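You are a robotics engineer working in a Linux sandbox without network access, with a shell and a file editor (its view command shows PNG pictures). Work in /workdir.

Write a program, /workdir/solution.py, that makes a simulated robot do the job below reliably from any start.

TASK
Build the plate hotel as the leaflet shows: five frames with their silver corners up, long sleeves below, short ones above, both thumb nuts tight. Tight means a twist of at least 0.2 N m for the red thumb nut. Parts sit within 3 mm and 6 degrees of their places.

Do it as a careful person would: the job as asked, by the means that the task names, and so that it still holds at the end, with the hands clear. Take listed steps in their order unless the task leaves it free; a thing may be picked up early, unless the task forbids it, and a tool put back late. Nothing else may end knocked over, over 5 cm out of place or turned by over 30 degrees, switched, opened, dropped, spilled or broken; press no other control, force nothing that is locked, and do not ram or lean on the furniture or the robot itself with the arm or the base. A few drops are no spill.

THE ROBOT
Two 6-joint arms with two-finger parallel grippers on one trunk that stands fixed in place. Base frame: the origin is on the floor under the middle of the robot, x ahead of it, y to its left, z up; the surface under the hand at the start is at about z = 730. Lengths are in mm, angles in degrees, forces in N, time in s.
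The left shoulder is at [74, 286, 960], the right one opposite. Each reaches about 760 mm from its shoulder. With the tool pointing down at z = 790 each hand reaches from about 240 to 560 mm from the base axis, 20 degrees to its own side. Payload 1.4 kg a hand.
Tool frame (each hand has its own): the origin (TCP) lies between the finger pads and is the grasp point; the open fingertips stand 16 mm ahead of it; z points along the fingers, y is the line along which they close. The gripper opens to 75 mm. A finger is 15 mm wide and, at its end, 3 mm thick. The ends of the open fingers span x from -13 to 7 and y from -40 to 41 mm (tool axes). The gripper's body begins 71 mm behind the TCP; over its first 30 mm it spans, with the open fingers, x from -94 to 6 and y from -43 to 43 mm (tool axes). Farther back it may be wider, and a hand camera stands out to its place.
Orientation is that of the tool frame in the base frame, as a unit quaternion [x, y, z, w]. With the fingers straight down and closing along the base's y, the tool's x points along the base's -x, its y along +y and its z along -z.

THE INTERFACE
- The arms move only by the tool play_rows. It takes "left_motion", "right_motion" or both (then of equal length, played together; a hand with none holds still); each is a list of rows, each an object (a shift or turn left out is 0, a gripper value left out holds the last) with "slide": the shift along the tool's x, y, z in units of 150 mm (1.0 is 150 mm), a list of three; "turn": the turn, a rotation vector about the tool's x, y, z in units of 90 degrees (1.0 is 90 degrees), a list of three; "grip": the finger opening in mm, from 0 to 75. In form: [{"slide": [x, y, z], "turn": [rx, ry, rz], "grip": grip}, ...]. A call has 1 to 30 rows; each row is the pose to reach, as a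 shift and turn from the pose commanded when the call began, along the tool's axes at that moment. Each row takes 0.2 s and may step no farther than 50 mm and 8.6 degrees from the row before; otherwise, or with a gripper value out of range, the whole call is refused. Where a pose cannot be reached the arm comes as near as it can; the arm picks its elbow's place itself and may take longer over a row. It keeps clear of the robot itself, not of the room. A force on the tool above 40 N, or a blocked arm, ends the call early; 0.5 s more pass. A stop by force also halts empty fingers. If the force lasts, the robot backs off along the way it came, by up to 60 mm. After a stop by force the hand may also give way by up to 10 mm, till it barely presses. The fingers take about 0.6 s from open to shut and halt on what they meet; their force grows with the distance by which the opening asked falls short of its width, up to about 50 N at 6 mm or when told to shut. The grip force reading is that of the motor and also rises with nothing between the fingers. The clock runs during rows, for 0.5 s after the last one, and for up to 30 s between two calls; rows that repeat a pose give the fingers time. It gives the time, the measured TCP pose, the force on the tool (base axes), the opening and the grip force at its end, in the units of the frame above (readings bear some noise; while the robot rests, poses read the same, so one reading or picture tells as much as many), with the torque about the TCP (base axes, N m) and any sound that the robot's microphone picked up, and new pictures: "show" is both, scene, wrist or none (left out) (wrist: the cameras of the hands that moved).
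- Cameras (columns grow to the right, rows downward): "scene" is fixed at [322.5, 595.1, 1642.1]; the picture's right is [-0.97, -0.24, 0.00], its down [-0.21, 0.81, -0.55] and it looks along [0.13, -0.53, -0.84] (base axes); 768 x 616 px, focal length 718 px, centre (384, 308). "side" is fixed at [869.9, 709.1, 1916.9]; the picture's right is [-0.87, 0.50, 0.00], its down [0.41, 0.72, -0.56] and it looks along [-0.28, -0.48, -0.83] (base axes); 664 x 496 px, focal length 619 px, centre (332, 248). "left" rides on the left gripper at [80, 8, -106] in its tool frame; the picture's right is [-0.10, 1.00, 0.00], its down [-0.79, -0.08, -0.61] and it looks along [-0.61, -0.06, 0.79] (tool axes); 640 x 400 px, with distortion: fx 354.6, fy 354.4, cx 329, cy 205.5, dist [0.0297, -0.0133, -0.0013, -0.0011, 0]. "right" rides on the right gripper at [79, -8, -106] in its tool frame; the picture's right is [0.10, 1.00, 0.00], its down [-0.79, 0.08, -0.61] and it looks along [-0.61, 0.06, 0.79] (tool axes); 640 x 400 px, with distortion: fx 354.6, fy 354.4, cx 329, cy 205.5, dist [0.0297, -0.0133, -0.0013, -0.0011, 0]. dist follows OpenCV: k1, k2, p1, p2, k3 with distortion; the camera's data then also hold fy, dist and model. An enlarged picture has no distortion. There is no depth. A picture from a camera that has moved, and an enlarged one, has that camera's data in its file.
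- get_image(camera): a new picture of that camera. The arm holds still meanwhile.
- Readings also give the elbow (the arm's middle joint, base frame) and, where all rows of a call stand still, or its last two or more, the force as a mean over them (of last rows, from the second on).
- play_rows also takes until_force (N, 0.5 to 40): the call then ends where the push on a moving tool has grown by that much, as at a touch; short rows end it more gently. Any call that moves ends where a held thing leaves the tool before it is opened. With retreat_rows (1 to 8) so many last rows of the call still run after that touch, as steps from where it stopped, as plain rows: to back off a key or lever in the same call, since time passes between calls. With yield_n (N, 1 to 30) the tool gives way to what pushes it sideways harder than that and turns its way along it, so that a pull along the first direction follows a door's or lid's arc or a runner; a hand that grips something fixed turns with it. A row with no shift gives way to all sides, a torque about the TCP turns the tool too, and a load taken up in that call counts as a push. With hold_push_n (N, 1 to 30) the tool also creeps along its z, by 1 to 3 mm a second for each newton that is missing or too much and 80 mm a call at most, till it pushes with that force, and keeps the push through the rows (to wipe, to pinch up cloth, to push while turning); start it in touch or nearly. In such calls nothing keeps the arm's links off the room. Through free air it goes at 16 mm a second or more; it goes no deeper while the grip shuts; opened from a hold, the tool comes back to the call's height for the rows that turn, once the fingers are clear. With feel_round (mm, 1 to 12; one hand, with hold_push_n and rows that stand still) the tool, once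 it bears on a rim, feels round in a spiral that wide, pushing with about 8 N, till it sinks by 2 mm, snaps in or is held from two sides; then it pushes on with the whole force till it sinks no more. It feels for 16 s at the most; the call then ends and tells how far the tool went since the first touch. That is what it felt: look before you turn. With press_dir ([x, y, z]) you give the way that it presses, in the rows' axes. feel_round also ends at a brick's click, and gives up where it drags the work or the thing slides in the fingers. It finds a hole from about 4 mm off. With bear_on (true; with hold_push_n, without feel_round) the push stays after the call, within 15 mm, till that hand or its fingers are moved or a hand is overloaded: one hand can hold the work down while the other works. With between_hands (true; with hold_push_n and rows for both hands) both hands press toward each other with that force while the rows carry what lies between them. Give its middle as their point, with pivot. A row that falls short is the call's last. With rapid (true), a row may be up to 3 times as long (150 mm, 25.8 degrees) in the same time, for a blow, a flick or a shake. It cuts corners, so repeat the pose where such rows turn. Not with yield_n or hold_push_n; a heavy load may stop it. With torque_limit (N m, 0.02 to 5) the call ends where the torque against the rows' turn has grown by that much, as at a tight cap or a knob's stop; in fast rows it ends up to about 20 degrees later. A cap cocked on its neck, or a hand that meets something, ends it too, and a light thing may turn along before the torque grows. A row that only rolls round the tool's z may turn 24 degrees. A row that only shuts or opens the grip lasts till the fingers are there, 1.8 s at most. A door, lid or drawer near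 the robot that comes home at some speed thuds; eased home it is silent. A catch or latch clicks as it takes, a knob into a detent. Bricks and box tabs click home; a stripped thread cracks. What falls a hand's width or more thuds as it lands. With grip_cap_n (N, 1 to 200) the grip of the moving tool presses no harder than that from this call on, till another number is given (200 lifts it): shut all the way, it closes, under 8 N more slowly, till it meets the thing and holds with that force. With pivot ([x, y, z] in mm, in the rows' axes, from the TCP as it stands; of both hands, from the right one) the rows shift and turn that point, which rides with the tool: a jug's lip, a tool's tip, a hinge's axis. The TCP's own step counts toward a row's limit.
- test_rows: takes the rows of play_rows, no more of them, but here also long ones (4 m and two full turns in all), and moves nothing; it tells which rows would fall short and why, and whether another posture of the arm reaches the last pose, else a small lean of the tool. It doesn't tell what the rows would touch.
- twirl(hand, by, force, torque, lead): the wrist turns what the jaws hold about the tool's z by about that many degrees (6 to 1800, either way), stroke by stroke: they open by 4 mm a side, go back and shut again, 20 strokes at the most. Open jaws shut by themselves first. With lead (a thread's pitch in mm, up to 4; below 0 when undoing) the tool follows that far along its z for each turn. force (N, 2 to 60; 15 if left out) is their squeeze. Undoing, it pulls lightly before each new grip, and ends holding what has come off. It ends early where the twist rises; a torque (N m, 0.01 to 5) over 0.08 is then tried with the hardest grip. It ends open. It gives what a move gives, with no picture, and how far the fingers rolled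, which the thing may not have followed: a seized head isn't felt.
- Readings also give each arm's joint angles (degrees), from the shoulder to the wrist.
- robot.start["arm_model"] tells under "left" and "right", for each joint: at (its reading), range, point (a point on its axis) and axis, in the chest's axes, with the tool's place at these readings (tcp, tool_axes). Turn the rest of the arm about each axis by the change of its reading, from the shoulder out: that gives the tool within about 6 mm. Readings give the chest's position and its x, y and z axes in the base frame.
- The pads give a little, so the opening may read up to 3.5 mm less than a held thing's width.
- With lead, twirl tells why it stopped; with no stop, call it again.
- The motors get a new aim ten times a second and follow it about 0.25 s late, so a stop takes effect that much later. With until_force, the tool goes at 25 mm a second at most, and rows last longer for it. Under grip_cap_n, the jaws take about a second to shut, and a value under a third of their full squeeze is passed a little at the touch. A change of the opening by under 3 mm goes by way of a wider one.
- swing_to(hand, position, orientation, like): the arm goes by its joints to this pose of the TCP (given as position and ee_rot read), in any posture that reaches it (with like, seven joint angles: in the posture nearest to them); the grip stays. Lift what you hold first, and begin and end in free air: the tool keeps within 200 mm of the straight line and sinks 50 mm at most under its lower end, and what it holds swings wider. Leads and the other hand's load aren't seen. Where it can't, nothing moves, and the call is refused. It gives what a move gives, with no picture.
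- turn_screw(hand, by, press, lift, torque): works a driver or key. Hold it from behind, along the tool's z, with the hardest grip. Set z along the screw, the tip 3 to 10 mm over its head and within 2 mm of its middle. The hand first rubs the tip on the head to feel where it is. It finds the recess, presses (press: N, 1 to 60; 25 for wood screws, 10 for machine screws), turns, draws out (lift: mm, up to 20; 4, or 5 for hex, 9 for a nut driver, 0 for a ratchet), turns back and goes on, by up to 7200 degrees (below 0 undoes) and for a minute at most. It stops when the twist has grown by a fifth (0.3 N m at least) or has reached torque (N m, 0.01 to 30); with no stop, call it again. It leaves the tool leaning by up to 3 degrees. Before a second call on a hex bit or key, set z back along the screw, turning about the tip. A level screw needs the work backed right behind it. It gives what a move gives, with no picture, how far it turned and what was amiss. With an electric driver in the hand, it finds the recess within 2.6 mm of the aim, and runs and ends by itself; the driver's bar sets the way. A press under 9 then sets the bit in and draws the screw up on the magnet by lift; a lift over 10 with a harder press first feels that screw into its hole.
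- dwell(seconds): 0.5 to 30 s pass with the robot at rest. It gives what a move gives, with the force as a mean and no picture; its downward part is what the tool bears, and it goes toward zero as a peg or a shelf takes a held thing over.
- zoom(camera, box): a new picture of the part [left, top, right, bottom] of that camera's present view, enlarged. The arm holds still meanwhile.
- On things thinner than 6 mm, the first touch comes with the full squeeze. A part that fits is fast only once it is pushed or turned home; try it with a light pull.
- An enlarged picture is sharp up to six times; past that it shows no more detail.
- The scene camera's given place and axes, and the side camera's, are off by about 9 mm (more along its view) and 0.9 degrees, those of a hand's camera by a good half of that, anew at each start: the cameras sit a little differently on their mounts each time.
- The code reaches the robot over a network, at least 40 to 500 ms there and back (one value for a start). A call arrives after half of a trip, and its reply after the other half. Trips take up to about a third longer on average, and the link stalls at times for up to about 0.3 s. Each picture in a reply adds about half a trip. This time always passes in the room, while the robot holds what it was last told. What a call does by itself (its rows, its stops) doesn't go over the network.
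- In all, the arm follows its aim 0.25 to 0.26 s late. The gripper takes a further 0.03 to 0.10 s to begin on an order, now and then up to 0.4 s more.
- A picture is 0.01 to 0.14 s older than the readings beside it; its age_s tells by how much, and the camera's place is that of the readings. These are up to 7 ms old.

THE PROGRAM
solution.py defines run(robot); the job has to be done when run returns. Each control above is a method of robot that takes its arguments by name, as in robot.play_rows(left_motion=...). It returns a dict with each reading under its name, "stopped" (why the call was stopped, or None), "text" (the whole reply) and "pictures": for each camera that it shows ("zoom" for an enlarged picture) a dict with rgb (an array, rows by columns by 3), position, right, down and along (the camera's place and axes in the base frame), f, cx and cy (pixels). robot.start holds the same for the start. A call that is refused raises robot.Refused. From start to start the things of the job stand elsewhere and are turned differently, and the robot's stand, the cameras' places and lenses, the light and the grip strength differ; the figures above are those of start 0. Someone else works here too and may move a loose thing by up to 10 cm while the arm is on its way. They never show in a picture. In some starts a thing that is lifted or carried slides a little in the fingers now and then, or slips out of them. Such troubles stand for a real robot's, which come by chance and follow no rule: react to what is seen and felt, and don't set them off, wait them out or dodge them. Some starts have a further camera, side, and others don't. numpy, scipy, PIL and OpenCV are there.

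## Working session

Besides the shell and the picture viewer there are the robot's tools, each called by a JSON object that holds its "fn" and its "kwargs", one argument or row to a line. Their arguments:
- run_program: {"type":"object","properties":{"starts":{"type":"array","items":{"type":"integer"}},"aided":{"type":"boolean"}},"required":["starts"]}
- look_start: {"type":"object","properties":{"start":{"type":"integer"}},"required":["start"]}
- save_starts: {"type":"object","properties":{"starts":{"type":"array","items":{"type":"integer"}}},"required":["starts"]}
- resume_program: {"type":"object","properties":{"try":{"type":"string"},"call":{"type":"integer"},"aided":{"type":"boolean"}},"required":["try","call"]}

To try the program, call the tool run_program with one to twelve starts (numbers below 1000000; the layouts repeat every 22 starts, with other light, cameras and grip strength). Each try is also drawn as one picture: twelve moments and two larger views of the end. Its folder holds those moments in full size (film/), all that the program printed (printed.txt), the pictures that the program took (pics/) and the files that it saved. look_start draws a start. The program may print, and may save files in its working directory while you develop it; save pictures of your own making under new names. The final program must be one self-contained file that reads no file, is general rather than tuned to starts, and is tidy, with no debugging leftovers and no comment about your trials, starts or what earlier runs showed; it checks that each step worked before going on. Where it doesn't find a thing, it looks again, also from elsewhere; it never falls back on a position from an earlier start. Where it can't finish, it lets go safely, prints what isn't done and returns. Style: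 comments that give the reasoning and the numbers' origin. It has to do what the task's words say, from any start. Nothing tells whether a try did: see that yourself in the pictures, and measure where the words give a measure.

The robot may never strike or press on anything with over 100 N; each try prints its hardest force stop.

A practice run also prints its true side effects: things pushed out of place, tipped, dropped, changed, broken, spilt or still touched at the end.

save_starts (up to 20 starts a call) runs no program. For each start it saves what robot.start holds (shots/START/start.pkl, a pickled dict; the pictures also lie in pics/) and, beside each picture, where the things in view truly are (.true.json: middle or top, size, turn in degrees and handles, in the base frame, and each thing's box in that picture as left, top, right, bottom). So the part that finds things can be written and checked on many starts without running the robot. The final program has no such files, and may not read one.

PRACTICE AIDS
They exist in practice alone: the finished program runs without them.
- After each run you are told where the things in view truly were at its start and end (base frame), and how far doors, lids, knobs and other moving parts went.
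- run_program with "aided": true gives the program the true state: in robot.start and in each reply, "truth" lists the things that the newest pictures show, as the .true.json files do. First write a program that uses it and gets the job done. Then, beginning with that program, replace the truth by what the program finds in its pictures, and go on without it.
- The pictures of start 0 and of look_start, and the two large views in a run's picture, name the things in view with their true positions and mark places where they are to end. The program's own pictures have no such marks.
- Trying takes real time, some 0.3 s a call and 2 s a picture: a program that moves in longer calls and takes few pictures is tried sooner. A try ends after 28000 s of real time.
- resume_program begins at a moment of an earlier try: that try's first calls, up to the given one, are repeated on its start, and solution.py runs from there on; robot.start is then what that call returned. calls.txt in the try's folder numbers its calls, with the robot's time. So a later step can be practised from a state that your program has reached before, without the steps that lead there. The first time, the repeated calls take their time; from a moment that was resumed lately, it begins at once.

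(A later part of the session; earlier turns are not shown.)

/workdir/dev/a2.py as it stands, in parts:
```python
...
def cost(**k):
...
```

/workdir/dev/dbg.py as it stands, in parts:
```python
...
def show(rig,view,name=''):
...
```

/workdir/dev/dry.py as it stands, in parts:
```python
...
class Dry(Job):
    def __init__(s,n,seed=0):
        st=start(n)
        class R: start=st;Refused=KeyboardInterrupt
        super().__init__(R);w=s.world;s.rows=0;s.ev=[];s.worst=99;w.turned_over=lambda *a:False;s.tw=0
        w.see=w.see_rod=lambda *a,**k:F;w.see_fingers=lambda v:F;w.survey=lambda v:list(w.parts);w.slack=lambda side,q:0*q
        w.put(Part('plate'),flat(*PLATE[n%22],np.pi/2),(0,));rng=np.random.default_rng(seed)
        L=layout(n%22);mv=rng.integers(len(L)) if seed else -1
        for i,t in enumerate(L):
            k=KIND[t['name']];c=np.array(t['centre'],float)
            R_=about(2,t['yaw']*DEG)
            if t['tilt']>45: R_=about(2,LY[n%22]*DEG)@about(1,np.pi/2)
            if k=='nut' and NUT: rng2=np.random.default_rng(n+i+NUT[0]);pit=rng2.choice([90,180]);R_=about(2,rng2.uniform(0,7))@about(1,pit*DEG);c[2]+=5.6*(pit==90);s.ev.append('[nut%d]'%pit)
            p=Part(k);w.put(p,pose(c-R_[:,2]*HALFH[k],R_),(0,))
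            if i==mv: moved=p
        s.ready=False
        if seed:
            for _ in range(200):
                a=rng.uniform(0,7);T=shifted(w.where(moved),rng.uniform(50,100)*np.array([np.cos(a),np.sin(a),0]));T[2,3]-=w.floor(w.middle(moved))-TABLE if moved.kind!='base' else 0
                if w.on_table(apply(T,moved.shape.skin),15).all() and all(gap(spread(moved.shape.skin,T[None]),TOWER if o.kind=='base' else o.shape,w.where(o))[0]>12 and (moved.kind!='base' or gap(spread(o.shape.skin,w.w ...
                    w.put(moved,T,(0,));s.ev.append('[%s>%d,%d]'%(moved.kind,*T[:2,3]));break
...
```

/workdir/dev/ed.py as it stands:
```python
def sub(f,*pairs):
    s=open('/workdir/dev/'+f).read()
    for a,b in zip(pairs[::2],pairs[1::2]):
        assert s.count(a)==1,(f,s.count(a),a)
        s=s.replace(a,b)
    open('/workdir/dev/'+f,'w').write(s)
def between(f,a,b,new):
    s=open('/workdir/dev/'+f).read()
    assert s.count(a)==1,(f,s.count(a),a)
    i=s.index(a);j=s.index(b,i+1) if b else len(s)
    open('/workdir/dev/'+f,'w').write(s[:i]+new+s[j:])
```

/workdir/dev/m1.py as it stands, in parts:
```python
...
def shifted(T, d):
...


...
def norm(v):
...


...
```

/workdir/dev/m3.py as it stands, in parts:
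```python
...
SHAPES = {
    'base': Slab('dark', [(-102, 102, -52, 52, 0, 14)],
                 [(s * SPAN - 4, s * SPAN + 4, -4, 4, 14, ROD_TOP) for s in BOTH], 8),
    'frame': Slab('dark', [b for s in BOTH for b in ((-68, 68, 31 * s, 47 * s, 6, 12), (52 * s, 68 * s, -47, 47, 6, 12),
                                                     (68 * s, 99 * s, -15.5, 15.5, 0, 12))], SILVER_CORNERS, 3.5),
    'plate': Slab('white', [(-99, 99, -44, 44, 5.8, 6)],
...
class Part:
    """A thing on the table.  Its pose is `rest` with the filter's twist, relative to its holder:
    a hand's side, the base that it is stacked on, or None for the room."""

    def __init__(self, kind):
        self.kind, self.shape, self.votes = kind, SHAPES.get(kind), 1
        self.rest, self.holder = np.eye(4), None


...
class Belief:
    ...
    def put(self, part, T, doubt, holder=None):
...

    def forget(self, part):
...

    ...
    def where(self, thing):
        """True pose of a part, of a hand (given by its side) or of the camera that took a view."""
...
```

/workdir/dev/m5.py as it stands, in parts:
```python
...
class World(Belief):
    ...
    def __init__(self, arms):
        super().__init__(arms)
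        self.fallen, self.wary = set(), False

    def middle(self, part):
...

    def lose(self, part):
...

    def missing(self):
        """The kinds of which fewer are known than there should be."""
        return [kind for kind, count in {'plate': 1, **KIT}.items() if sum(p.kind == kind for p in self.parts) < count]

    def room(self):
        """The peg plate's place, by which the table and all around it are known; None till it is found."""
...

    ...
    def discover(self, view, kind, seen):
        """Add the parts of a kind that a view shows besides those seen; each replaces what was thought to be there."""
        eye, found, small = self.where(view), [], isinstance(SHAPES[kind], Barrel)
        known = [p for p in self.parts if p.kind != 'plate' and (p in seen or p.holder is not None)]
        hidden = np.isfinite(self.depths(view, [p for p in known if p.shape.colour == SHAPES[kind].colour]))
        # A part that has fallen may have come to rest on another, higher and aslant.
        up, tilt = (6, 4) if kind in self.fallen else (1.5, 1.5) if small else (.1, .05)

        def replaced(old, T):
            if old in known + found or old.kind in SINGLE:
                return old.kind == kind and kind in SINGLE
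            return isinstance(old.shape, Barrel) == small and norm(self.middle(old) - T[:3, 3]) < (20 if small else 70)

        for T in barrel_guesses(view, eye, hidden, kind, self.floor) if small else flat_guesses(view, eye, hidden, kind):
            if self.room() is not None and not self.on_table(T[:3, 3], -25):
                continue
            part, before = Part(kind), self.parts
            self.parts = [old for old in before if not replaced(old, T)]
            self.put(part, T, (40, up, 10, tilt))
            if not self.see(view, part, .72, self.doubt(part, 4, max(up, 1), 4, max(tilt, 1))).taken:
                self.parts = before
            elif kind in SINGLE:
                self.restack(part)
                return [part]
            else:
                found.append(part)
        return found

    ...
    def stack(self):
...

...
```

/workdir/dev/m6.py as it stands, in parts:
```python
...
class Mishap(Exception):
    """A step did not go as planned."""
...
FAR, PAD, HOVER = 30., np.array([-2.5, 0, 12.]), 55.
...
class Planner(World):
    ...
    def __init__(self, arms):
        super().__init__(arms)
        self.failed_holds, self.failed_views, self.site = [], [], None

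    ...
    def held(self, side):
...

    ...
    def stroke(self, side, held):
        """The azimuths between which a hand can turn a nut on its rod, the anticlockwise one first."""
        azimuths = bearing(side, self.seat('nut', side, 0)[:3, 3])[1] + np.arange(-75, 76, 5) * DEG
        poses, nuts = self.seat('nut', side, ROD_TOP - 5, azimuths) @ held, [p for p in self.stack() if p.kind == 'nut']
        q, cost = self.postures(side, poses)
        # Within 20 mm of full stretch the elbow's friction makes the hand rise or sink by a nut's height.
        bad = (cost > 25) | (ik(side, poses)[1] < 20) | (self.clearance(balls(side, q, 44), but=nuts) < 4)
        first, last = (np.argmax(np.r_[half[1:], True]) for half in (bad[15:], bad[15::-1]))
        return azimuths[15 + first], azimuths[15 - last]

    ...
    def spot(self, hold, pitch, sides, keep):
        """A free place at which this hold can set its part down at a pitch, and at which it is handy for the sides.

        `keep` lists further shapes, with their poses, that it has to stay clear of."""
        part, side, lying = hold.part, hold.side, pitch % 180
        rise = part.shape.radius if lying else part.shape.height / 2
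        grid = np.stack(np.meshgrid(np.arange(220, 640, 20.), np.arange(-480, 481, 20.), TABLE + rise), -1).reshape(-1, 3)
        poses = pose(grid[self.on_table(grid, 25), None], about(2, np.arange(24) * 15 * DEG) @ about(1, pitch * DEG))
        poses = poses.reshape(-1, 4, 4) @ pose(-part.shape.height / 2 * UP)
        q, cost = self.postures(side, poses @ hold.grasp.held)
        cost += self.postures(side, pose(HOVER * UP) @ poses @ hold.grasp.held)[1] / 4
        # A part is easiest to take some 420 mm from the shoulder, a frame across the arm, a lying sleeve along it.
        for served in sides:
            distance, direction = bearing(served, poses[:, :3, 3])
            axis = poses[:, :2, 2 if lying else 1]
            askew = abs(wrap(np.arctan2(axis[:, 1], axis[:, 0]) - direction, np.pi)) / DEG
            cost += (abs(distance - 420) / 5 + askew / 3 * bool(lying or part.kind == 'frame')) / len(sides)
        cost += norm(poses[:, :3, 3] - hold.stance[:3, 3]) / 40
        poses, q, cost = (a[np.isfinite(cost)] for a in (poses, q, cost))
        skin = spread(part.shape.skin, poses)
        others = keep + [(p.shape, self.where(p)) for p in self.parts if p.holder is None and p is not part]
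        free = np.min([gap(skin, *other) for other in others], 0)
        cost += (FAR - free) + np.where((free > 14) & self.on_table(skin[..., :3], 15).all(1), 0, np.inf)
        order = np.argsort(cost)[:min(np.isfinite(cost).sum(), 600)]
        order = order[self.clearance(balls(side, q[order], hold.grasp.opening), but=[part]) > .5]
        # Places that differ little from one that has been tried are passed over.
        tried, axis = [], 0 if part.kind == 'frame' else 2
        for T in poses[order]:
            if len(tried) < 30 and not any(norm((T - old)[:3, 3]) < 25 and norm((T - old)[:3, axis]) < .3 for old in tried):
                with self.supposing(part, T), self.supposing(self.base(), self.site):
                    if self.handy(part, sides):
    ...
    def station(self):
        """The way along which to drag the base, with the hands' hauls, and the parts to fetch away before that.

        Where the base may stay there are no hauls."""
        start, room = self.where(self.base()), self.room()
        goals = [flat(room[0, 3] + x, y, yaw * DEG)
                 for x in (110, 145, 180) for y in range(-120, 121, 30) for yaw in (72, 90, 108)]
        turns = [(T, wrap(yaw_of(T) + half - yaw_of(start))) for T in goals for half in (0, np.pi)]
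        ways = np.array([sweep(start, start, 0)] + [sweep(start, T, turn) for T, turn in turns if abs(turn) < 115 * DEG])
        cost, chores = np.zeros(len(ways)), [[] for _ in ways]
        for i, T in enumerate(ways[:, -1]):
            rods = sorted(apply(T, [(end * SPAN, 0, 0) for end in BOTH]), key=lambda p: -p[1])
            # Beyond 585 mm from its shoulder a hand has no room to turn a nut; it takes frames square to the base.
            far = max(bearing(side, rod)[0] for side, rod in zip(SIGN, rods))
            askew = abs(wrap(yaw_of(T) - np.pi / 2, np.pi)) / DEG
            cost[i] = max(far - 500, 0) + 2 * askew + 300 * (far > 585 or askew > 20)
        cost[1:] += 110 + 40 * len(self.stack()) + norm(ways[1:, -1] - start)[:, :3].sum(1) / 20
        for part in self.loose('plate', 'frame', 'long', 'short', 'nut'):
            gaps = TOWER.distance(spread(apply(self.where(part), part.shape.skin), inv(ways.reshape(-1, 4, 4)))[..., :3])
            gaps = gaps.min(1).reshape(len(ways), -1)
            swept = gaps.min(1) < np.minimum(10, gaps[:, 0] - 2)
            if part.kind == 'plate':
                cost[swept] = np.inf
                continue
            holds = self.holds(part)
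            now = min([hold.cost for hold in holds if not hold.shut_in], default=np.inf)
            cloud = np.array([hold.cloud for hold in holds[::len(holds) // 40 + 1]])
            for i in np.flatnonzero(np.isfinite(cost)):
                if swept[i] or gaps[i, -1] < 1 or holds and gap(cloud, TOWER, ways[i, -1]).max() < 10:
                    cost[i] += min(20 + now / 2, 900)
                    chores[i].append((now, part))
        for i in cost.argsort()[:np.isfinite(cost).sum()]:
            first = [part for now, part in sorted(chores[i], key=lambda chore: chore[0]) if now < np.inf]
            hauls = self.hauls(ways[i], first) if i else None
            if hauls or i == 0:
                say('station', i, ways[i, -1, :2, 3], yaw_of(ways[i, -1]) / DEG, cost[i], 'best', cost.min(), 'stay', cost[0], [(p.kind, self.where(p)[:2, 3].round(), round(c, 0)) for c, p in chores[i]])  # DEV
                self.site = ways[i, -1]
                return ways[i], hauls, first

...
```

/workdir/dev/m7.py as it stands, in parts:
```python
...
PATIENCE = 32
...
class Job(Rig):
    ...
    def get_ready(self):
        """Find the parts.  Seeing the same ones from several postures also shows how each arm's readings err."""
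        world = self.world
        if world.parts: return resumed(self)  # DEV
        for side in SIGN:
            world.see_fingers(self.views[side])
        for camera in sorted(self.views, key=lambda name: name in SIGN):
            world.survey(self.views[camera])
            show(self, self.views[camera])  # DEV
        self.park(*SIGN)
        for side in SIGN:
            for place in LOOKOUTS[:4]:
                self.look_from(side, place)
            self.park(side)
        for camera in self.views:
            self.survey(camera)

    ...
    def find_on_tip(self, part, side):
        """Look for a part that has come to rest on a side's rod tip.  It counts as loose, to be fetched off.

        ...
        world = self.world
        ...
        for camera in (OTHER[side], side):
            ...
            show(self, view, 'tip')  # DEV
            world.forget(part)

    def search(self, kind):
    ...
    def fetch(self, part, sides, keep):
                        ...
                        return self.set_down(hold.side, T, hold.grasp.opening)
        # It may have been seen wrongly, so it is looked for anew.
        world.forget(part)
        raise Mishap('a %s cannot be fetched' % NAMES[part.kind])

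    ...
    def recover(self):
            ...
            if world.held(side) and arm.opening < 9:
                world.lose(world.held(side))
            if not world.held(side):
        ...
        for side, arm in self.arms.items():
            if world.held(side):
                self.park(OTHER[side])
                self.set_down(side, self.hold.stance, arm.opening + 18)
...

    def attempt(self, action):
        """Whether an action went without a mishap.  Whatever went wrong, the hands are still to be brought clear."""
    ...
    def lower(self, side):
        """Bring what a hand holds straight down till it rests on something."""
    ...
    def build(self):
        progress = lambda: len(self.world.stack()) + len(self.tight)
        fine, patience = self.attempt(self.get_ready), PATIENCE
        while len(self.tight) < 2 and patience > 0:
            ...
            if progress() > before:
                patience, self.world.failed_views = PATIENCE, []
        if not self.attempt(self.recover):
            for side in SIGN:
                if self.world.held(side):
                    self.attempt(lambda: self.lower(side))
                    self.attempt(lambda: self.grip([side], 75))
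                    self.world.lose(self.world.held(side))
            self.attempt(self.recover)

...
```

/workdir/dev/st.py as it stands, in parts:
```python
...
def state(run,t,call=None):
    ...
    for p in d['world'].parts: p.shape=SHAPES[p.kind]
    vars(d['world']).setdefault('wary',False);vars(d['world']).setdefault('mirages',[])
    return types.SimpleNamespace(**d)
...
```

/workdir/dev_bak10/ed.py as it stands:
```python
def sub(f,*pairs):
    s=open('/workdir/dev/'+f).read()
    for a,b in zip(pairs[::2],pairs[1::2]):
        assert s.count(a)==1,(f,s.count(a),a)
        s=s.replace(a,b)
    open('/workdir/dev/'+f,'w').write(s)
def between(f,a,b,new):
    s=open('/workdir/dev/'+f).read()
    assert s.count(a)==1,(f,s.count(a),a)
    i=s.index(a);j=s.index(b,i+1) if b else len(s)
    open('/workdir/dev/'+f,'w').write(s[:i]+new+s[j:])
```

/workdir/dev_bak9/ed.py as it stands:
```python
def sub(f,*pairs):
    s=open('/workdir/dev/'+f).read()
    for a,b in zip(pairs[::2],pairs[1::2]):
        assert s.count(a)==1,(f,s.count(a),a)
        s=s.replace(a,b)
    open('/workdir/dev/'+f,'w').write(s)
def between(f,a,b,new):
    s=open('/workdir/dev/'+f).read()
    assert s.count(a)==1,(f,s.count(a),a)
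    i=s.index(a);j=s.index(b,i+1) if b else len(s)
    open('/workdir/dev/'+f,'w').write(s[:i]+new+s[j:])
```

```bash
cd /workdir/dev; export OMP_NUM_THREADS=1; python3 - <<'EOF'
from ed import *
sub('m6.py',"for y in range(-120, 121, 30) for yaw","for y in range(-150, 151, 30) for yaw",
"np.arange(220, 640, 20.)","np.arange(220, 700, 20.)",
"cost += (FAR - free) + np.where((free > 14) & self","cost += (FAR - free) + 60 * (free < 14) + np.where((free > 7) & self",
"self.failed_holds, self.failed_views, self.site = [], [], None","self.failed_holds, self.failed_views, self.failed_sites, self.site = [], [], [], None",
"""300 * (far > 585 or askew > 20)
""","""300 * (far > 585 or askew > 20)
            cost[i] += 150 * sum(norm(T[:3, 3] - site[:3, 3]) < 50 for site in self.failed_sites)
""",
"Within 20 mm of full stretch the elbow's friction makes the hand rise or sink by a nut's height.","Within 20 mm of full stretch the elbow turns so much that its lag makes the hand miss the nut's height.")
sub('m5.py',"self.fallen, self.wary = set(), False","self.fallen, self.wary, self.mirages = set(), False, []",
"""    def missing(self):""","""    def disbelieve(self, part):
        \"\"\"Forget a part that a close look didn't show.  From afar, a nut on a rod passes for one on the table behind it,
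        so the camera that found the part isn't believed again about that place.\"\"\"
        self.forget(part)
        self.mirages.append((self.middle(part), part.finder))

    def missing(self):""",
"""            part, before = Part(kind), self.parts
""","""            if any(norm(T[:3, 3] - place) < 35 and norm(eye[:3, 3] - finder) < 40 for place, finder in self.mirages):
                continue
            part, before = Part(kind, eye[:3, 3]), self.parts
""")
sub('m3.py',"""    a hand's side, the base that it is stacked on, or None for the room.\"\"\"

    def __init__(self, kind):
        self.kind, self.shape, self.votes = kind, SHAPES.get(kind), 1
""","""    a hand's side, the base that it is stacked on, or None for the room.  `finder` is where it was first seen from.\"\"\"

    def __init__(self, kind, finder=np.zeros(3)):
        self.kind, self.shape, self.votes, self.finder = kind, SHAPES.get(kind), 1, finder
""")
sub('m7.py',"""            world.forget(part)
            raise Mishap('the %s is not where it was'""","""            world.disbelieve(part)
            raise Mishap('the %s is not where it was'""",
"""        # It may have been seen wrongly, so it is looked for anew.
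        world.forget(part)
""","""        # It may have been seen wrongly, so it is looked for anew; or the base may leave more room elsewhere.
        world.forget(part)
        world.failed_sites.append(world.site)
""",
"                patience, self.world.failed_views = PATIENCE, []\n","                patience, world.failed_views, world.failed_sites, world.mirages = PATIENCE, [], [], []\n",
"""        progress = lambda: len(self.world.stack()) + len(self.tight)
""","""        world = self.world
        progress = lambda: len(world.stack()) + len(self.tight)
""",
"""                if self.world.held(side):
                    self.attempt(lambda: self.lower(side))""","""                if world.held(side):
                    self.attempt(lambda: self.lower(side))""","self.world.lose(self.world.held(side))","world.lose(world.held(side))")
sub('st.py',"vars(d['world']).setdefault('mirages',[])","vars(d['world']).setdefault('mirages',[]);vars(d['world']).setdefault('failed_sites',[])")
sub('dry.py',"        s.ready=False\n","""        s.ready=False
        if 'SHIFT' in os.environ:
            for p in w.parts: w.put(p,shifted(w.where(p),np.r_[eval(os.environ['SHIFT']),0]),(0,))
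""")
EOF
(python3 dry.py 0 1 2 3 4 5 6 7 8 9 10 > /tmp/d1.txt &  python3 dry.py 11 12 13 14 15 16 17 18 19 20 21 > /tmp/d2.txt; wait); cat /tmp/d1.txt /tmp/d2.txt | cut -c1-230
```

```text
0 OK  1288s cpu39 (Rf34) (Ll10) BASE519,0,90@90,90 Lf40 Rl38 Ll38 Lf40 Rl38 Ll0 Rf34 Rs38 Ls38 Lf40 Rs38 Ls38 (Rf50) Rf40 Rn38 Ln38
1 OK  1329s cpu41 (Ls44) (Ll58) Lf40 Ll38 Rl38 Lf40 Ll38 (Rl30) Rl0 Rf40 Ls38 Rs38 Lf40 Rs38 Ls38 (Rf50) Rf40 Rn38 Ln38
2 OK  1249s cpu39 (Rl56) BASE520,0,-90@90,90 Lf40 Rl38 Ll38 Rf40 Rl38 Ll38 Lf40 Ls38 Rs38 Rf40 Ls50 Rs44 Lf40 Ln38 Rn38
3 OK  1283s cpu45 (Rl38) Lf40 Rl38 Ll38 Rf34 Rl38 Ll38 Lf40 Rs38 Ls38 (Rf40) Lf40 Rs38 Ls38 (Rf45) Rf40 Rn38 (Rn38) Ln38
4 FAIL  a frame cannot be fetched.  no frame is to be found. 774s cpu42 (Lf40) ! BASE640,150,-108@90,90 (Rs54) BASE570,0,-89@90,90 Lf40 Ll38 Rl38 Rf40 Rl38 (Rl64) Ll38 Lf40 Rs38 Ls38 (Rf45) Rf40 Rs38 Ls50 ! ! ! !
5 OK  1243s cpu32 BASE519,30,-89@90,90 Lf40 Rl38 Ll38 Lf40 Rl38 Ll38 Rf40 Rs38 Ls38 Lf40 Rs38 Ls38 Rf40 Rn38 Ln38
6 OK  1293s cpu38 (Ll38) (Rl38) Rf40 Rl50 Ll38 Lf40 Ll38 Rl38 Rf40 Ls38 Rs38 Lf40 Ls38 (Ls46) Rs0 (Lf28) Lf40 Rn38 Ln38
7 OK  1303s cpu35 (Rf34) BASE519,-30,-90@90,90 Lf40 Rl38 Ll38 Rf40 Rl38 Ll38 Lf40 Ls50 Rs38 Lf40 Rs38 Ls38 (Rf50) Rf40 Rn38 (Rn38) Ln38
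8 OK  1276s cpu31 Lf45 Ll44 Rl44 Lf45 Ll44 Rl44 Lf45 Ls38 Rs44 (Rf40) Rf45 Rs44 Ls44 Rf50 Ln38 Rn44
9 OK  1146s cpu39 (Rl38) (Rl38) Lf34 Rl38 Ll38 Rf34 Rl38 Ll38 Lf40 Rs38 Ls38 Rf40 Rs44 Ls38 (Rf40) Lf34 Rn38 Ln38
10 OK  1226s cpu28 Lf40 Rl38 Ll38 Rf40 Rl38 Ll38 Lf40 Rs38 Ls38 Lf40 Rs38 Ls38 Rf45 Rn38 Ln50
11 OK  1226s cpu42 (Ls38) Rf40 Rl38 Ll38 Lf40 Ll44 Rl38 Lf40 Ls44 Rs38 (Rf40) Lf40 Rs38 Ls38 (Rf45) Rf40 Rn38 Ln38
12 OK  1324s cpu34 BASE589,0,-90@90,90 Lf45 Rl44 Ll44 Lf45 Rl44 Ll44 Rf45 Rs44 Ls44 Lf45 Rs44 Ls0 Rf45 Rn38 Ln44
13 OK  1249s cpu37 (Ls38) BASE520,-60,89@90,90 Rf40 Rl50 Ll38 Lf40 Rl38 Ll38 Lf40 Rs38 Ls38 Lf40 Rs38 Ls38 Rf45 Rn38 Ln38
14 OK  1285s cpu36 BASE554,0,-89@90,90 Lf40 Rl38 Ll38 Lf40 Rl38 Ll38 Rf40 Rs38 Ls38 Lf40 Rs38 Ls38 (Rf50) Rf40 Rn38 Ln38
15 OK  1291s cpu37 BASE554,0,90@90,90 Lf40 Rl38 Ll38 Lf40 Rl38 Ll38 Rf40 Ls38 Rs38 Lf40 Rs38 Ls38 (Rf50) Rf40 Rn38 Ln44
16 OK  1300s cpu33 BASE555,-30,89@90,90 Rf40 Ll50 Rl38 Lf40 Rl38 Ll38 Lf40 Ls38 Rs38 Lf45 Rs38 Ls38 (Rf40) Rf40 Rn38 Ln50
17 OK  1271s cpu38 (Rl38) Rf40 Ll38 Rl38 Lf40 Rl38 Ll38 Lf40 Ls44 Rs38 (Rf40) Lf40 Rs38 Ls38 (Rf40) Rf40 Rn38 Ln38
18 OK  1174s cpu38 Lf34 (Ll38) Ll38 Rl38 Rf40 Ll38 Rl38 Lf40 Ls38 Rs38 (Lf34) Lf40 Ls38 Rs38 (Rf40) Rf40 Rn38 Ln38
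19 OK  1305s cpu29 BASE554,-30,90@90,90 Lf40 Rl38 Ll38 Rf40 Rl38 Ll38 Lf40 Rs38 Ls38 Lf40 Rs44 Ls38 Rf50 Rn38 Ln44
20 OK  1292s cpu30 (Rl64) Lf45 Rl38 Ll44 Rf40 Rl38 Ll44 Lf45 Rs38 Ls44 Lf45 Rs44 Ls44 Rf50 Rn38 Ln50
21 OK  1174s cpu41 (Ll38) Lf34 Ll38 Rl38 Rf40 Ll38 Rl56 Lf40 Ls44 Rs38 (Rf40) Lf34 Ls38 Rs38 (Rf40) Rf40 Rn38 Ln38
```

```bash
cd /workdir/dev; export OMP_NUM_THREADS=1; grep "station\|fetch\|MISH" /tmp/dry_4.txt | head -14 | cut -c1-250; python3 - <<'EOF'
from ed import *
sub('dry.py',"        s.ready=False\n","        s.ready=False;w.forget=lambda p:None\n")
EOF
(SHIFT=10,5 python3 dry.py 4; grep "station\|fetch\|MISH" /tmp/dry_4.txt | head -20 | cut -c1-250)
```

```text
  53.0 station 32 [570. 150.] -90.0 594.82 best 594.82 stay 1406.84 [('frame', array([676., 243.]), 9.0), ('frame', array([561., 256.]), 7.0)]
  53.0 fetch to [540. 380. 730.] 150.0 0
  71.4 station 32 [570. 150.] -90.0 571.43 best 571.43 stay 1406.84 [('frame', array([676., 243.]), 9.0)]
  71.4 MISHAP a frame cannot be fetched
 116.8 station 97 [640. 150.] -108.0 621.74 best 621.74 stay 1406.84 []
 153.0 station 17 [570.   0.] -90.0 214.1 best 214.1 stay 502.29 [('short', array([692.,   3.]), 38.0)]
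 153.0 fetch to [380.  20. 730.] 45.0 0
 153.0 take short right [692.   3. 730.] cost 38.5 tilt 54.0 width 18.0 pitch 0 fetch 36.0
 179.2 station 17 [570.   0.] -90.0 174.86 best 174.86 stay 502.29 []
 216.8 station 0 [570.   0.] -90.0 53.86 best 53.86 stay 53.86 []
 248.2 station 0 [570.   0.] -90.0 53.86 best 53.86 stay 53.86 []
 280.2 station 0 [570.   0.] -90.0 53.86 best 53.86 stay 53.86 []
 310.6 station 0 [570.   0.] -90.0 53.86 best 53.86 stay 53.86 []
 341.4 station 0 [570.   0.] -90.0 53.86 best 53.86 stay 53.86 []
4 FAIL  a frame cannot be fetched. 75s cpu30 (Lf34) ! ! ! ! !
  53.0 station 33 [580. 150.] -72.0 661.3 best 661.3 stay 2207.75 [('frame', array([571., 261.]), 7.0), ('frame', array([437., 284.]), 7.0)]
  53.0 fetch to [460. 400. 730.] 180.0 0
  72.2 station 33 [580. 150.] -72.0 637.98 best 637.98 stay 2207.75 [('frame', array([571., 261.]), 7.0)]
  72.2 MISHAP a frame cannot be fetched
  75.8 station 33 [580. 150.] -72.0 787.98 best 787.98 stay 2207.75 [('frame', array([571., 261.]), 7.0)]
  75.8 MISHAP a frame cannot be fetched
  75.8 station 33 [580. 150.] -72.0 937.98 best 937.98 stay 2207.75 [('frame', array([571., 261.]), 7.0)]
  75.8 MISHAP a frame cannot be fetched
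  75.8 station 33 [580. 150.] -72.0 1087.98 best 1087.98 stay 2207.75 [('frame', array([571., 261.]), 7.0)]
  75.8 MISHAP a frame cannot be fetched
  75.8 station 33 [580. 150.] -72.0 1237.98 best 1237.98 stay 2207.75 [('frame', array([571., 261.]), 7.0)]
  75.8 MISHAP a frame cannot be fetched
```

```bash
cd /workdir/dev; export OMP_NUM_THREADS=1; python3 - <<'EOF'
from ed import *
sub('m6.py',"""            cost[i] += 150 * sum(norm(T[:3, 3] - site[:3, 3]) < 50 for site in self.failed_sites)
""","",
"""                    cost[i] += min(20 + now / 2, 900)
                    chores[i].append((now, part))
""","""                    # For a frame it is hard to find another place.
                    cost[i] += min(20 + 50 * (part.kind == 'frame') + now / 2, 900)
                    chores[i].append((now, part))
        for site in self.failed_sites:
            cost += 1000 * (norm(ways[:, -1, :3, 3] - site[:3, 3]) < 50) * [bool(some) for some in chores]
""")
EOF
(for s in 0,0 10,5 -10,0 5,-12; do SHIFT=$s python3 dry.py 4; done > /tmp/d1.txt & for s in 12,12 -8,10 0,-15 15,-5; do SHIFT=$s python3 dry.py 26; done > /tmp/d2.txt; wait); cat /tmp/d1.txt /tmp/d2.txt | cut -c1-300
```

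```text
4 OK  1420s cpu35 (Lf40) BASE570,120,-72@90,90 (Rs54) BASE570,0,-89@90,90 Lf40 Ll38 Rl38 Rf40 Rl38 (Rl64) Ll38 Lf40 Rs38 Ls38 Lf45 Rs38 Ls50 (Rf45) Rf40 Rn38 (Rn38) Ln38
4 OK  a frame cannot be fetched. 1594s cpu55 (Lf34) ! (Lf40) BASE580,60,-89@90,90 (Rs38) (Rf40) (Rl64) BASE580,-119,-89@90,90 (Ls54) BASE580,0,-89@90,90 Lf45 Ll44 Rl44 Rf40 Ll44 Rl44 Lf40 Rs38 Ls38 Lf45 Rs38 Ls38 (Rf50) Rf45 Rn38 (Rn38) Ln38
4 OK  1468s cpu35 (Lf40) BASE560,120,-72@90,90 (Rs50) BASE560,0,-90@90,90 Lf40 Rl38 Ll38 Rf40 Rl38 (Rl58) Ll38 Lf40 Rs38 Ls38 Lf40 Rs38 Ls50 (Rf50) Rf40 Rn38 (Rn38) Ln38
4 OK  1457s cpu37 (Lf40) BASE575,120,-72@90,90 (Rs54) BASE575,0,-89@90,90 Lf40 Rl44 Ll44 Rf40 Rl38 (Rl64) Ll44 Lf40 Rs38 Ls38 Lf45 Rs44 Ls50 (Rf50) Rf40 Rn38 (Rn38) Ln38
26 OK  a frame cannot be fetched. 1537s cpu68 (Lf40) BASE582,60,-89@90,90 (Rs38) (Rf40) ! ! (Rl66) BASE582,0,-90@90,90 Lf45 (Rf45) BASE582,-120,-90@90,90 (Ls54) BASE582,0,-90@90,90 Rl44 Ll44 Lf45 Ll44 Rl44 Lf45 Rs38 Ls44 Lf45 Rs38 Ls44 Rf40 Rn38 (Rn38) Ln38
26 OK  1506s cpu42 (Rs38) (Rf40) (Rl58) BASE562,-120,-89@90,90 (Ls50) BASE562,0,-90@90,90 Lf40 Ll38 Rl38 Lf40 Rl38 Ll38 Rf40 Rs38 Ls38 Lf40 Rs38 Ls38 (Rf50) Rf40 Rn38 (Rn38) Ln38
26 OK  a frame cannot be fetched. 1461s cpu65 (Lf40) ! ! (Rs38) (Rf40) (Rf45) (Rl64) BASE570,-150,-89@90,90 (Ls54) BASE570,0,-90@90,90 Lf40 Rl38 Ll38 Rf40 Ll38 Rl38 Lf45 Rs38 Ls38 Lf40 Rs38 Ls38 Rf40 Rn38 (Rn38) Ln38
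26 OK  a frame cannot be fetched. 1510s cpu65 (Lf40) ! ! BASE585,30,-89@90,90 (Rs38) (Rf40) (Rf50) (Rl66) BASE585,-150,-89@90,90 (Ls56) BASE585,0,-90@90,90 Lf45 Ll44 Rl44 Rf45 Ll44 Rl44 Lf45 Rs44 Ls44 Lf45 Rs44 Ls44 Rf45 Rn38 (Rn38) Ln38
```

```bash
cd /workdir; ls; cat all.sh; ls dev; wc -l dev/m*.py dev/dbg.py
```

```text
__pycache__
all.sh
dev
dev_bak10
dev_bak6
dev_bak7
dev_bak8
dev_bak9
mk.sh
pics
runs
shots
solution.py
start0
#!/bin/bash
cd /workdir; ./mk.sh m1 m2 m3 m5 m6 m4 m7 dbg
a1.py
a10.py
a11.py
a12.py
a2.py
a3.py
a4.py
a5.py
a6.py
a7.py
a8.py
a9.py
b1.py
b2.py
b3.py
b4.py
b5.py
b6.py
b7.py
c1.py
c2.py
c3.py
c4.py
c5.py
c6.py
c7.py
cal20.pkl
cal26.pkl
cal4.pkl
cm.py
dbg.py
dry.py
e1.py
e10.py
e2.py
e3.py
e4.py
e5.py
e6.py
e7.py
e8.py
e9.py
ed.py
env.py
f1.py
f2.py
finger.pkl
fr.py
he.pkl
hook_29.py
hook_30.py
hook_32.py
hook_48.py
hook_52.py
hook_54.py
hook_74.py
k1.py
kin.py
lay.py
lib0.py
m1.png
m1.py
m2.png
m2.py
m2x.py
m3.png
m3.py
m4.png
m4.py
m5.py
m5a.py
m6.py
m7.py
mont.py
old2_m4.py
old_m3.py
old_m4.py
reach.py
resume.txt
rt.py
say.txt
st.py
t1.py
t2.py
t3.py
util.py
vis0.py
x0.py
x1.py
x2.py
x3.py
   133 dev/m1.py
    84 dev/m2.py
    63 dev/m2x.py
   569 dev/m3.py
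   202 dev/m4.py
   203 dev/m5.py
    25 dev/m5a.py
   518 dev/m6.py
   595 dev/m7.py
    14 dev/mont.py
    96 dev/dbg.py
  2502 total
```

```bash
cd /workdir/dev; export OMP_NUM_THREADS=1; (python3 dry.py 0 1 2 3 4 5 6 7 8 9 10 > /tmp/dryA.txt 2>&1 &) ; (python3 dry.py 11 12 13 14 15 16 17 18 19 20 21 > /tmp/dryB.txt 2>&1 &); cat m1.py m2.py; cat ../mk.sh
```

```text
from contextlib import contextmanager
from functools import lru_cache
from itertools import product

import cv2
import numpy as np
from scipy.spatial.transform import Rotation

DEG = np.pi / 180
UP = np.array([0., 0., 1.])
TABLE = 730.


# ---------------------------------------------------------------- poses

def rot(v):
    return cv2.Rodrigues(np.asarray(v, float))[0]


def about(axis, angle):
    """Rotation matrices about a coordinate axis, for any array of angles."""
    c, s = np.cos(angle), np.sin(angle)
    R = np.zeros(np.shape(angle) + (3, 3))
    i, j = (axis + 1) % 3, (axis + 2) % 3
    R[..., axis, axis] = 1
    R[..., i, i] = R[..., j, j] = c
    R[..., j, i], R[..., i, j] = s, -s
    return R


def pose(p=(0, 0, 0), R=np.eye(3)):
    p = np.asarray(p, float)
    T = np.zeros(np.broadcast_shapes(p.shape[:-1], R.shape[:-2]) + (4, 4))
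    T[..., :3, :3], T[..., :3, 3], T[..., 3, 3] = R, p, 1
    return T


def flat(x, y, yaw=0., z=TABLE):
    return pose([x, y, z], about(2, yaw))


def inv(T):
    R = np.swapaxes(T[..., :3, :3], -1, -2)
    return pose(-(R @ T[..., :3, 3:])[..., 0], R)


def apply(T, X):
    return np.asarray(X, float) @ T[:3, :3].T + T[:3, 3]


def twist(x):
    return pose(x[:3], rot(x[3:]))


def untwist(T):
    return np.r_[T[:3, 3], Rotation.from_matrix(T[:3, :3]).as_rotvec()]


def shifted(T, d):
    return pose(d) @ T


def yaw_of(T):
    return np.arctan2(T[1, 0], T[0, 0])


def wrap(a, period=2 * np.pi):
    return (a + period / 2) % period - period / 2


def norm(v):
    return np.linalg.norm(v, axis=-1)


def blend(A, B, n):
    """n poses on the straight way from A (left out) to B."""
    d = untwist(inv(A) @ B)
    return np.array([A @ twist(d * k / n) for k in range(1, n + 1)])


def tool(p, azimuth, tilt, roll=0.):
    """Tool pose at p that points `tilt` off straight down, toward `azimuth`."""
    return pose(p, about(2, azimuth) @ about(1, -tilt) @ np.diag([-1., 1, -1]) @ about(2, roll))


# ---------------------------------------------------------------- arms

# Link lengths as robot.start["arm_model"] gives them.  The joints are counted alike on both
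# arms here, from the posture with the upper arm upright and forearm and hand level.
SIGN = {'left': 1, 'right': -1}
SHOULDER, UPPER, FOREARM, WRIST, HAND = 20., 264., np.array([245.1, 0, 60.1]), 74., np.array([44., 0, 166.4])
STRAIGHT = -np.arctan2(FOREARM[0], FOREARM[2])
LINK_TO_TOOL = np.array([[0, 0, 1], [0, 1, 0], [-1, 0, 0.]])
LOW, HIGH = np.array([-140, -88, -88, -88, -88, -118]) * DEG, np.array([140, 118, 85, 88, 88, 118]) * DEG


def root(side):
    return np.array([60., 300. * SIGN[side], 960.])


def chain(side, q):
    """Tool pose, and the place and axis of each joint, for any array of joint angles."""
    R0 = about(2, q[..., 0])
    R1 = R0 @ about(1, q[..., 1])
    R2 = R1 @ about(1, q[..., 2])
    R3 = R2 @ about(1, q[..., 3])
    R = R3 @ about(2, -q[..., 4]) @ about(0, q[..., 5]) @ LINK_TO_TOOL
    shoulder = root(side) + SHOULDER * R0[..., 0]
    elbow = shoulder + UPPER * R1[..., 2]
    knuckle = elbow + R2 @ FOREARM
    wrist = knuckle + WRIST * R3[..., 0]
    places = np.stack([0 * wrist + root(side), shoulder, elbow, knuckle, wrist, wrist], -2)
    axes = np.stack([R0[..., 2], R0[..., 1], R0[..., 1], R0[..., 1], -R3[..., 2], R[..., 2]], -2)
    return pose(wrist + R @ HAND, R), places, axes


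def fk(side, q):
    return chain(side, q)[0]


def ik(side, T):
    """Joint angles for any array of tool poses, and the room (mm) left at full stretch."""
    w = T[..., :3, 3] - T[..., :3, :3] @ HAND - root(side)
    q0 = np.arctan2(w[..., 1], w[..., 0])
    M = about(2, -q0) @ T[..., :3, :3] @ LINK_TO_TOOL.T
    pitch = np.arctan2(-M[..., 2, 0], M[..., 0, 0])
    r = np.hypot(w[..., 0], w[..., 1]) - SHOULDER - WRIST * np.cos(pitch)
    z = w[..., 2] + WRIST * np.sin(pitch)
    d, fore = np.hypot(r, z), norm(FOREARM)
    q1 = np.arctan2(r, z) - np.arccos(np.clip((d * d + UPPER ** 2 - fore ** 2) / (2 * d * UPPER), -1, 1))
    q2 = STRAIGHT + np.arccos(np.clip((d * d - UPPER ** 2 - fore ** 2) / (2 * UPPER * fore), -1, 1))
    q = [q0, q1, q2, pitch - q1 - q2, -np.arcsin(np.clip(M[..., 1, 0], -1, 1)), np.arctan2(-M[..., 1, 2], M[..., 1, 1])]
    return np.stack(q, -1), UPPER + fore - d


# The joints act like springs behind dry friction.  A load bends each by torque / STIFFNESS (N m per rad);
# it rests short of its command by FRICTION, and by what the share GEAR_LOSS of its torque would bend it.
STIFFNESS = np.array([80., 80., 80., 10., 10., 10.])
FRICTION, GEAR_LOSS = np.repeat([.27, .57], 3) * DEG, np.repeat([.155, .06], 3)
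# The link trails its motor by the play LASH.  Sticking and slipping make a short step err by JUDDER.
LASH, JUDDER = np.array([[.16, .03, .03, .03, .04, .04], [.15, .22, .45, .2, .15, .15]]) * DEG


# A load is a force (N, in the room's axes) on a point of the tool.
NO_LOAD, GRAVITY = (np.zeros(3), np.zeros(3)), -9.81 * UP


class Arm:
    """One arm's readings and command.  Knowing the command lets each joint be led past its friction."""

    def __init__(self, side, reply):
        self.side, self.load = side, NO_LOAD
        self.read(reply)
        self.command, self.astray = self.q, True
        self.way, self.moved = np.zeros(6), np.zeros(6, bool)
        self.play, self.passed = np.zeros(6), self.q

    def read(self, reply):
        side = self.side
        self.read_pose = pose(reply[side + '_position'], Rotation.from_quat(reply[side + '_ee_rot']).as_matrix())
        self.q, self.opening = ik(side, self.read_pose)[0], reply[side + '_opening']

    def pass_to(self, q):
        """Keep track of how far each joint's play is taken up, from -1 to 1, as it goes on to q without turning back."""
        self.play, self.passed = np.clip(self.play + (q - self.passed) / LASH.max(), -1, 1), q

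    def torques(self, q, own=True):
        """The torque on each joint (N m), from the load and from rough masses of the links."""
        T, places, axes = chain(self.side, q)
        forces = [(self.load[0], apply(T, self.load[1]), 6)]
        if own:
            forces += [(m * GRAVITY, places[i:i + 2].mean(0), i + 1) for i, m in ((1, 1.2), (2, 1.), (3, .45), (4, .4))]
            forces += [(.65 * GRAVITY, apply(T, [-40, 0, -85]), 6)]
        return sum((np.cross(p - places, F) * axes).sum(1) * (np.arange(6) < n) for F, p, n in forces) / 1000

    def lead(self, q):
        """The command, less q, at which no joint is pulled either way."""
        return -self.torques(q, own=False) / STIFFNESS

    def friction(self, q):
        return FRICTION + GEAR_LOSS * abs(self.torques(q)) / STIFFNESS

    def lag(self):
        return self.command - self.q - self.lead(self.q)

    def strain(self):
        """How much farther than by friction the joints that have just moved stay behind."""
        return (self.lag() - self.way * self.friction(self.q)) * self.moved

    def commands(self, path):
        """Commands that take the links along a path; a joint that needn't move keeps its own."""
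        at, own, out = self.q - LASH * self.play, self.q + self.lag(), []
        self.moved = np.zeros(6, bool)
        for q in path:
            way = np.sign(q - at)
            go = abs(q - at) > np.where(way == self.way, .03, .2) * DEG
            self.pass_to(np.where(go & self.moved & (way != self.way), at + LASH * self.way, self.passed))
            self.way, at, self.moved = np.where(go, way, self.way), np.where(go, q, at), self.moved | go
            out.append(self.lead(q) + np.where(self.moved, at + self.way * (self.friction(q) + LASH), own))
        return out


def rows_for(side, start, commands, grip):
    first = inv(fk(side, start))
    rows = [untwist(first @ fk(side, c)) for c in commands]
    return [dict(slide=(d[:3] / 150).tolist(), turn=(d[3:] / (90 * DEG)).tolist(), **grip) for d in rows]


def subdivided(tracks, starts):
    """Add commands to tracks of equal length till no row steps farther than allowed."""
    out = {side: [starts[side]] for side in tracks}
    for step in zip(*tracks.values()):
        gaps = [untwist(inv(fk(side, out[side][-1])) @ fk(side, c)) for side, c in zip(tracks, step)]
        n = int(max(max(norm(d[:3]) / 47, norm(d[3:]) / (8.2 * DEG)) for d in gaps)) + 1
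        for side, c in zip(tracks, step):
            out[side] += list(np.linspace(out[side][-1], c, n + 1)[1:])
    return {side: track[1:] for side, track in out.items()}
#!/bin/bash
cd /workdir/dev; for n in "$@"; do cat $n.py; done > ../solution.py; python3 -m py_compile ../solution.py; date
```

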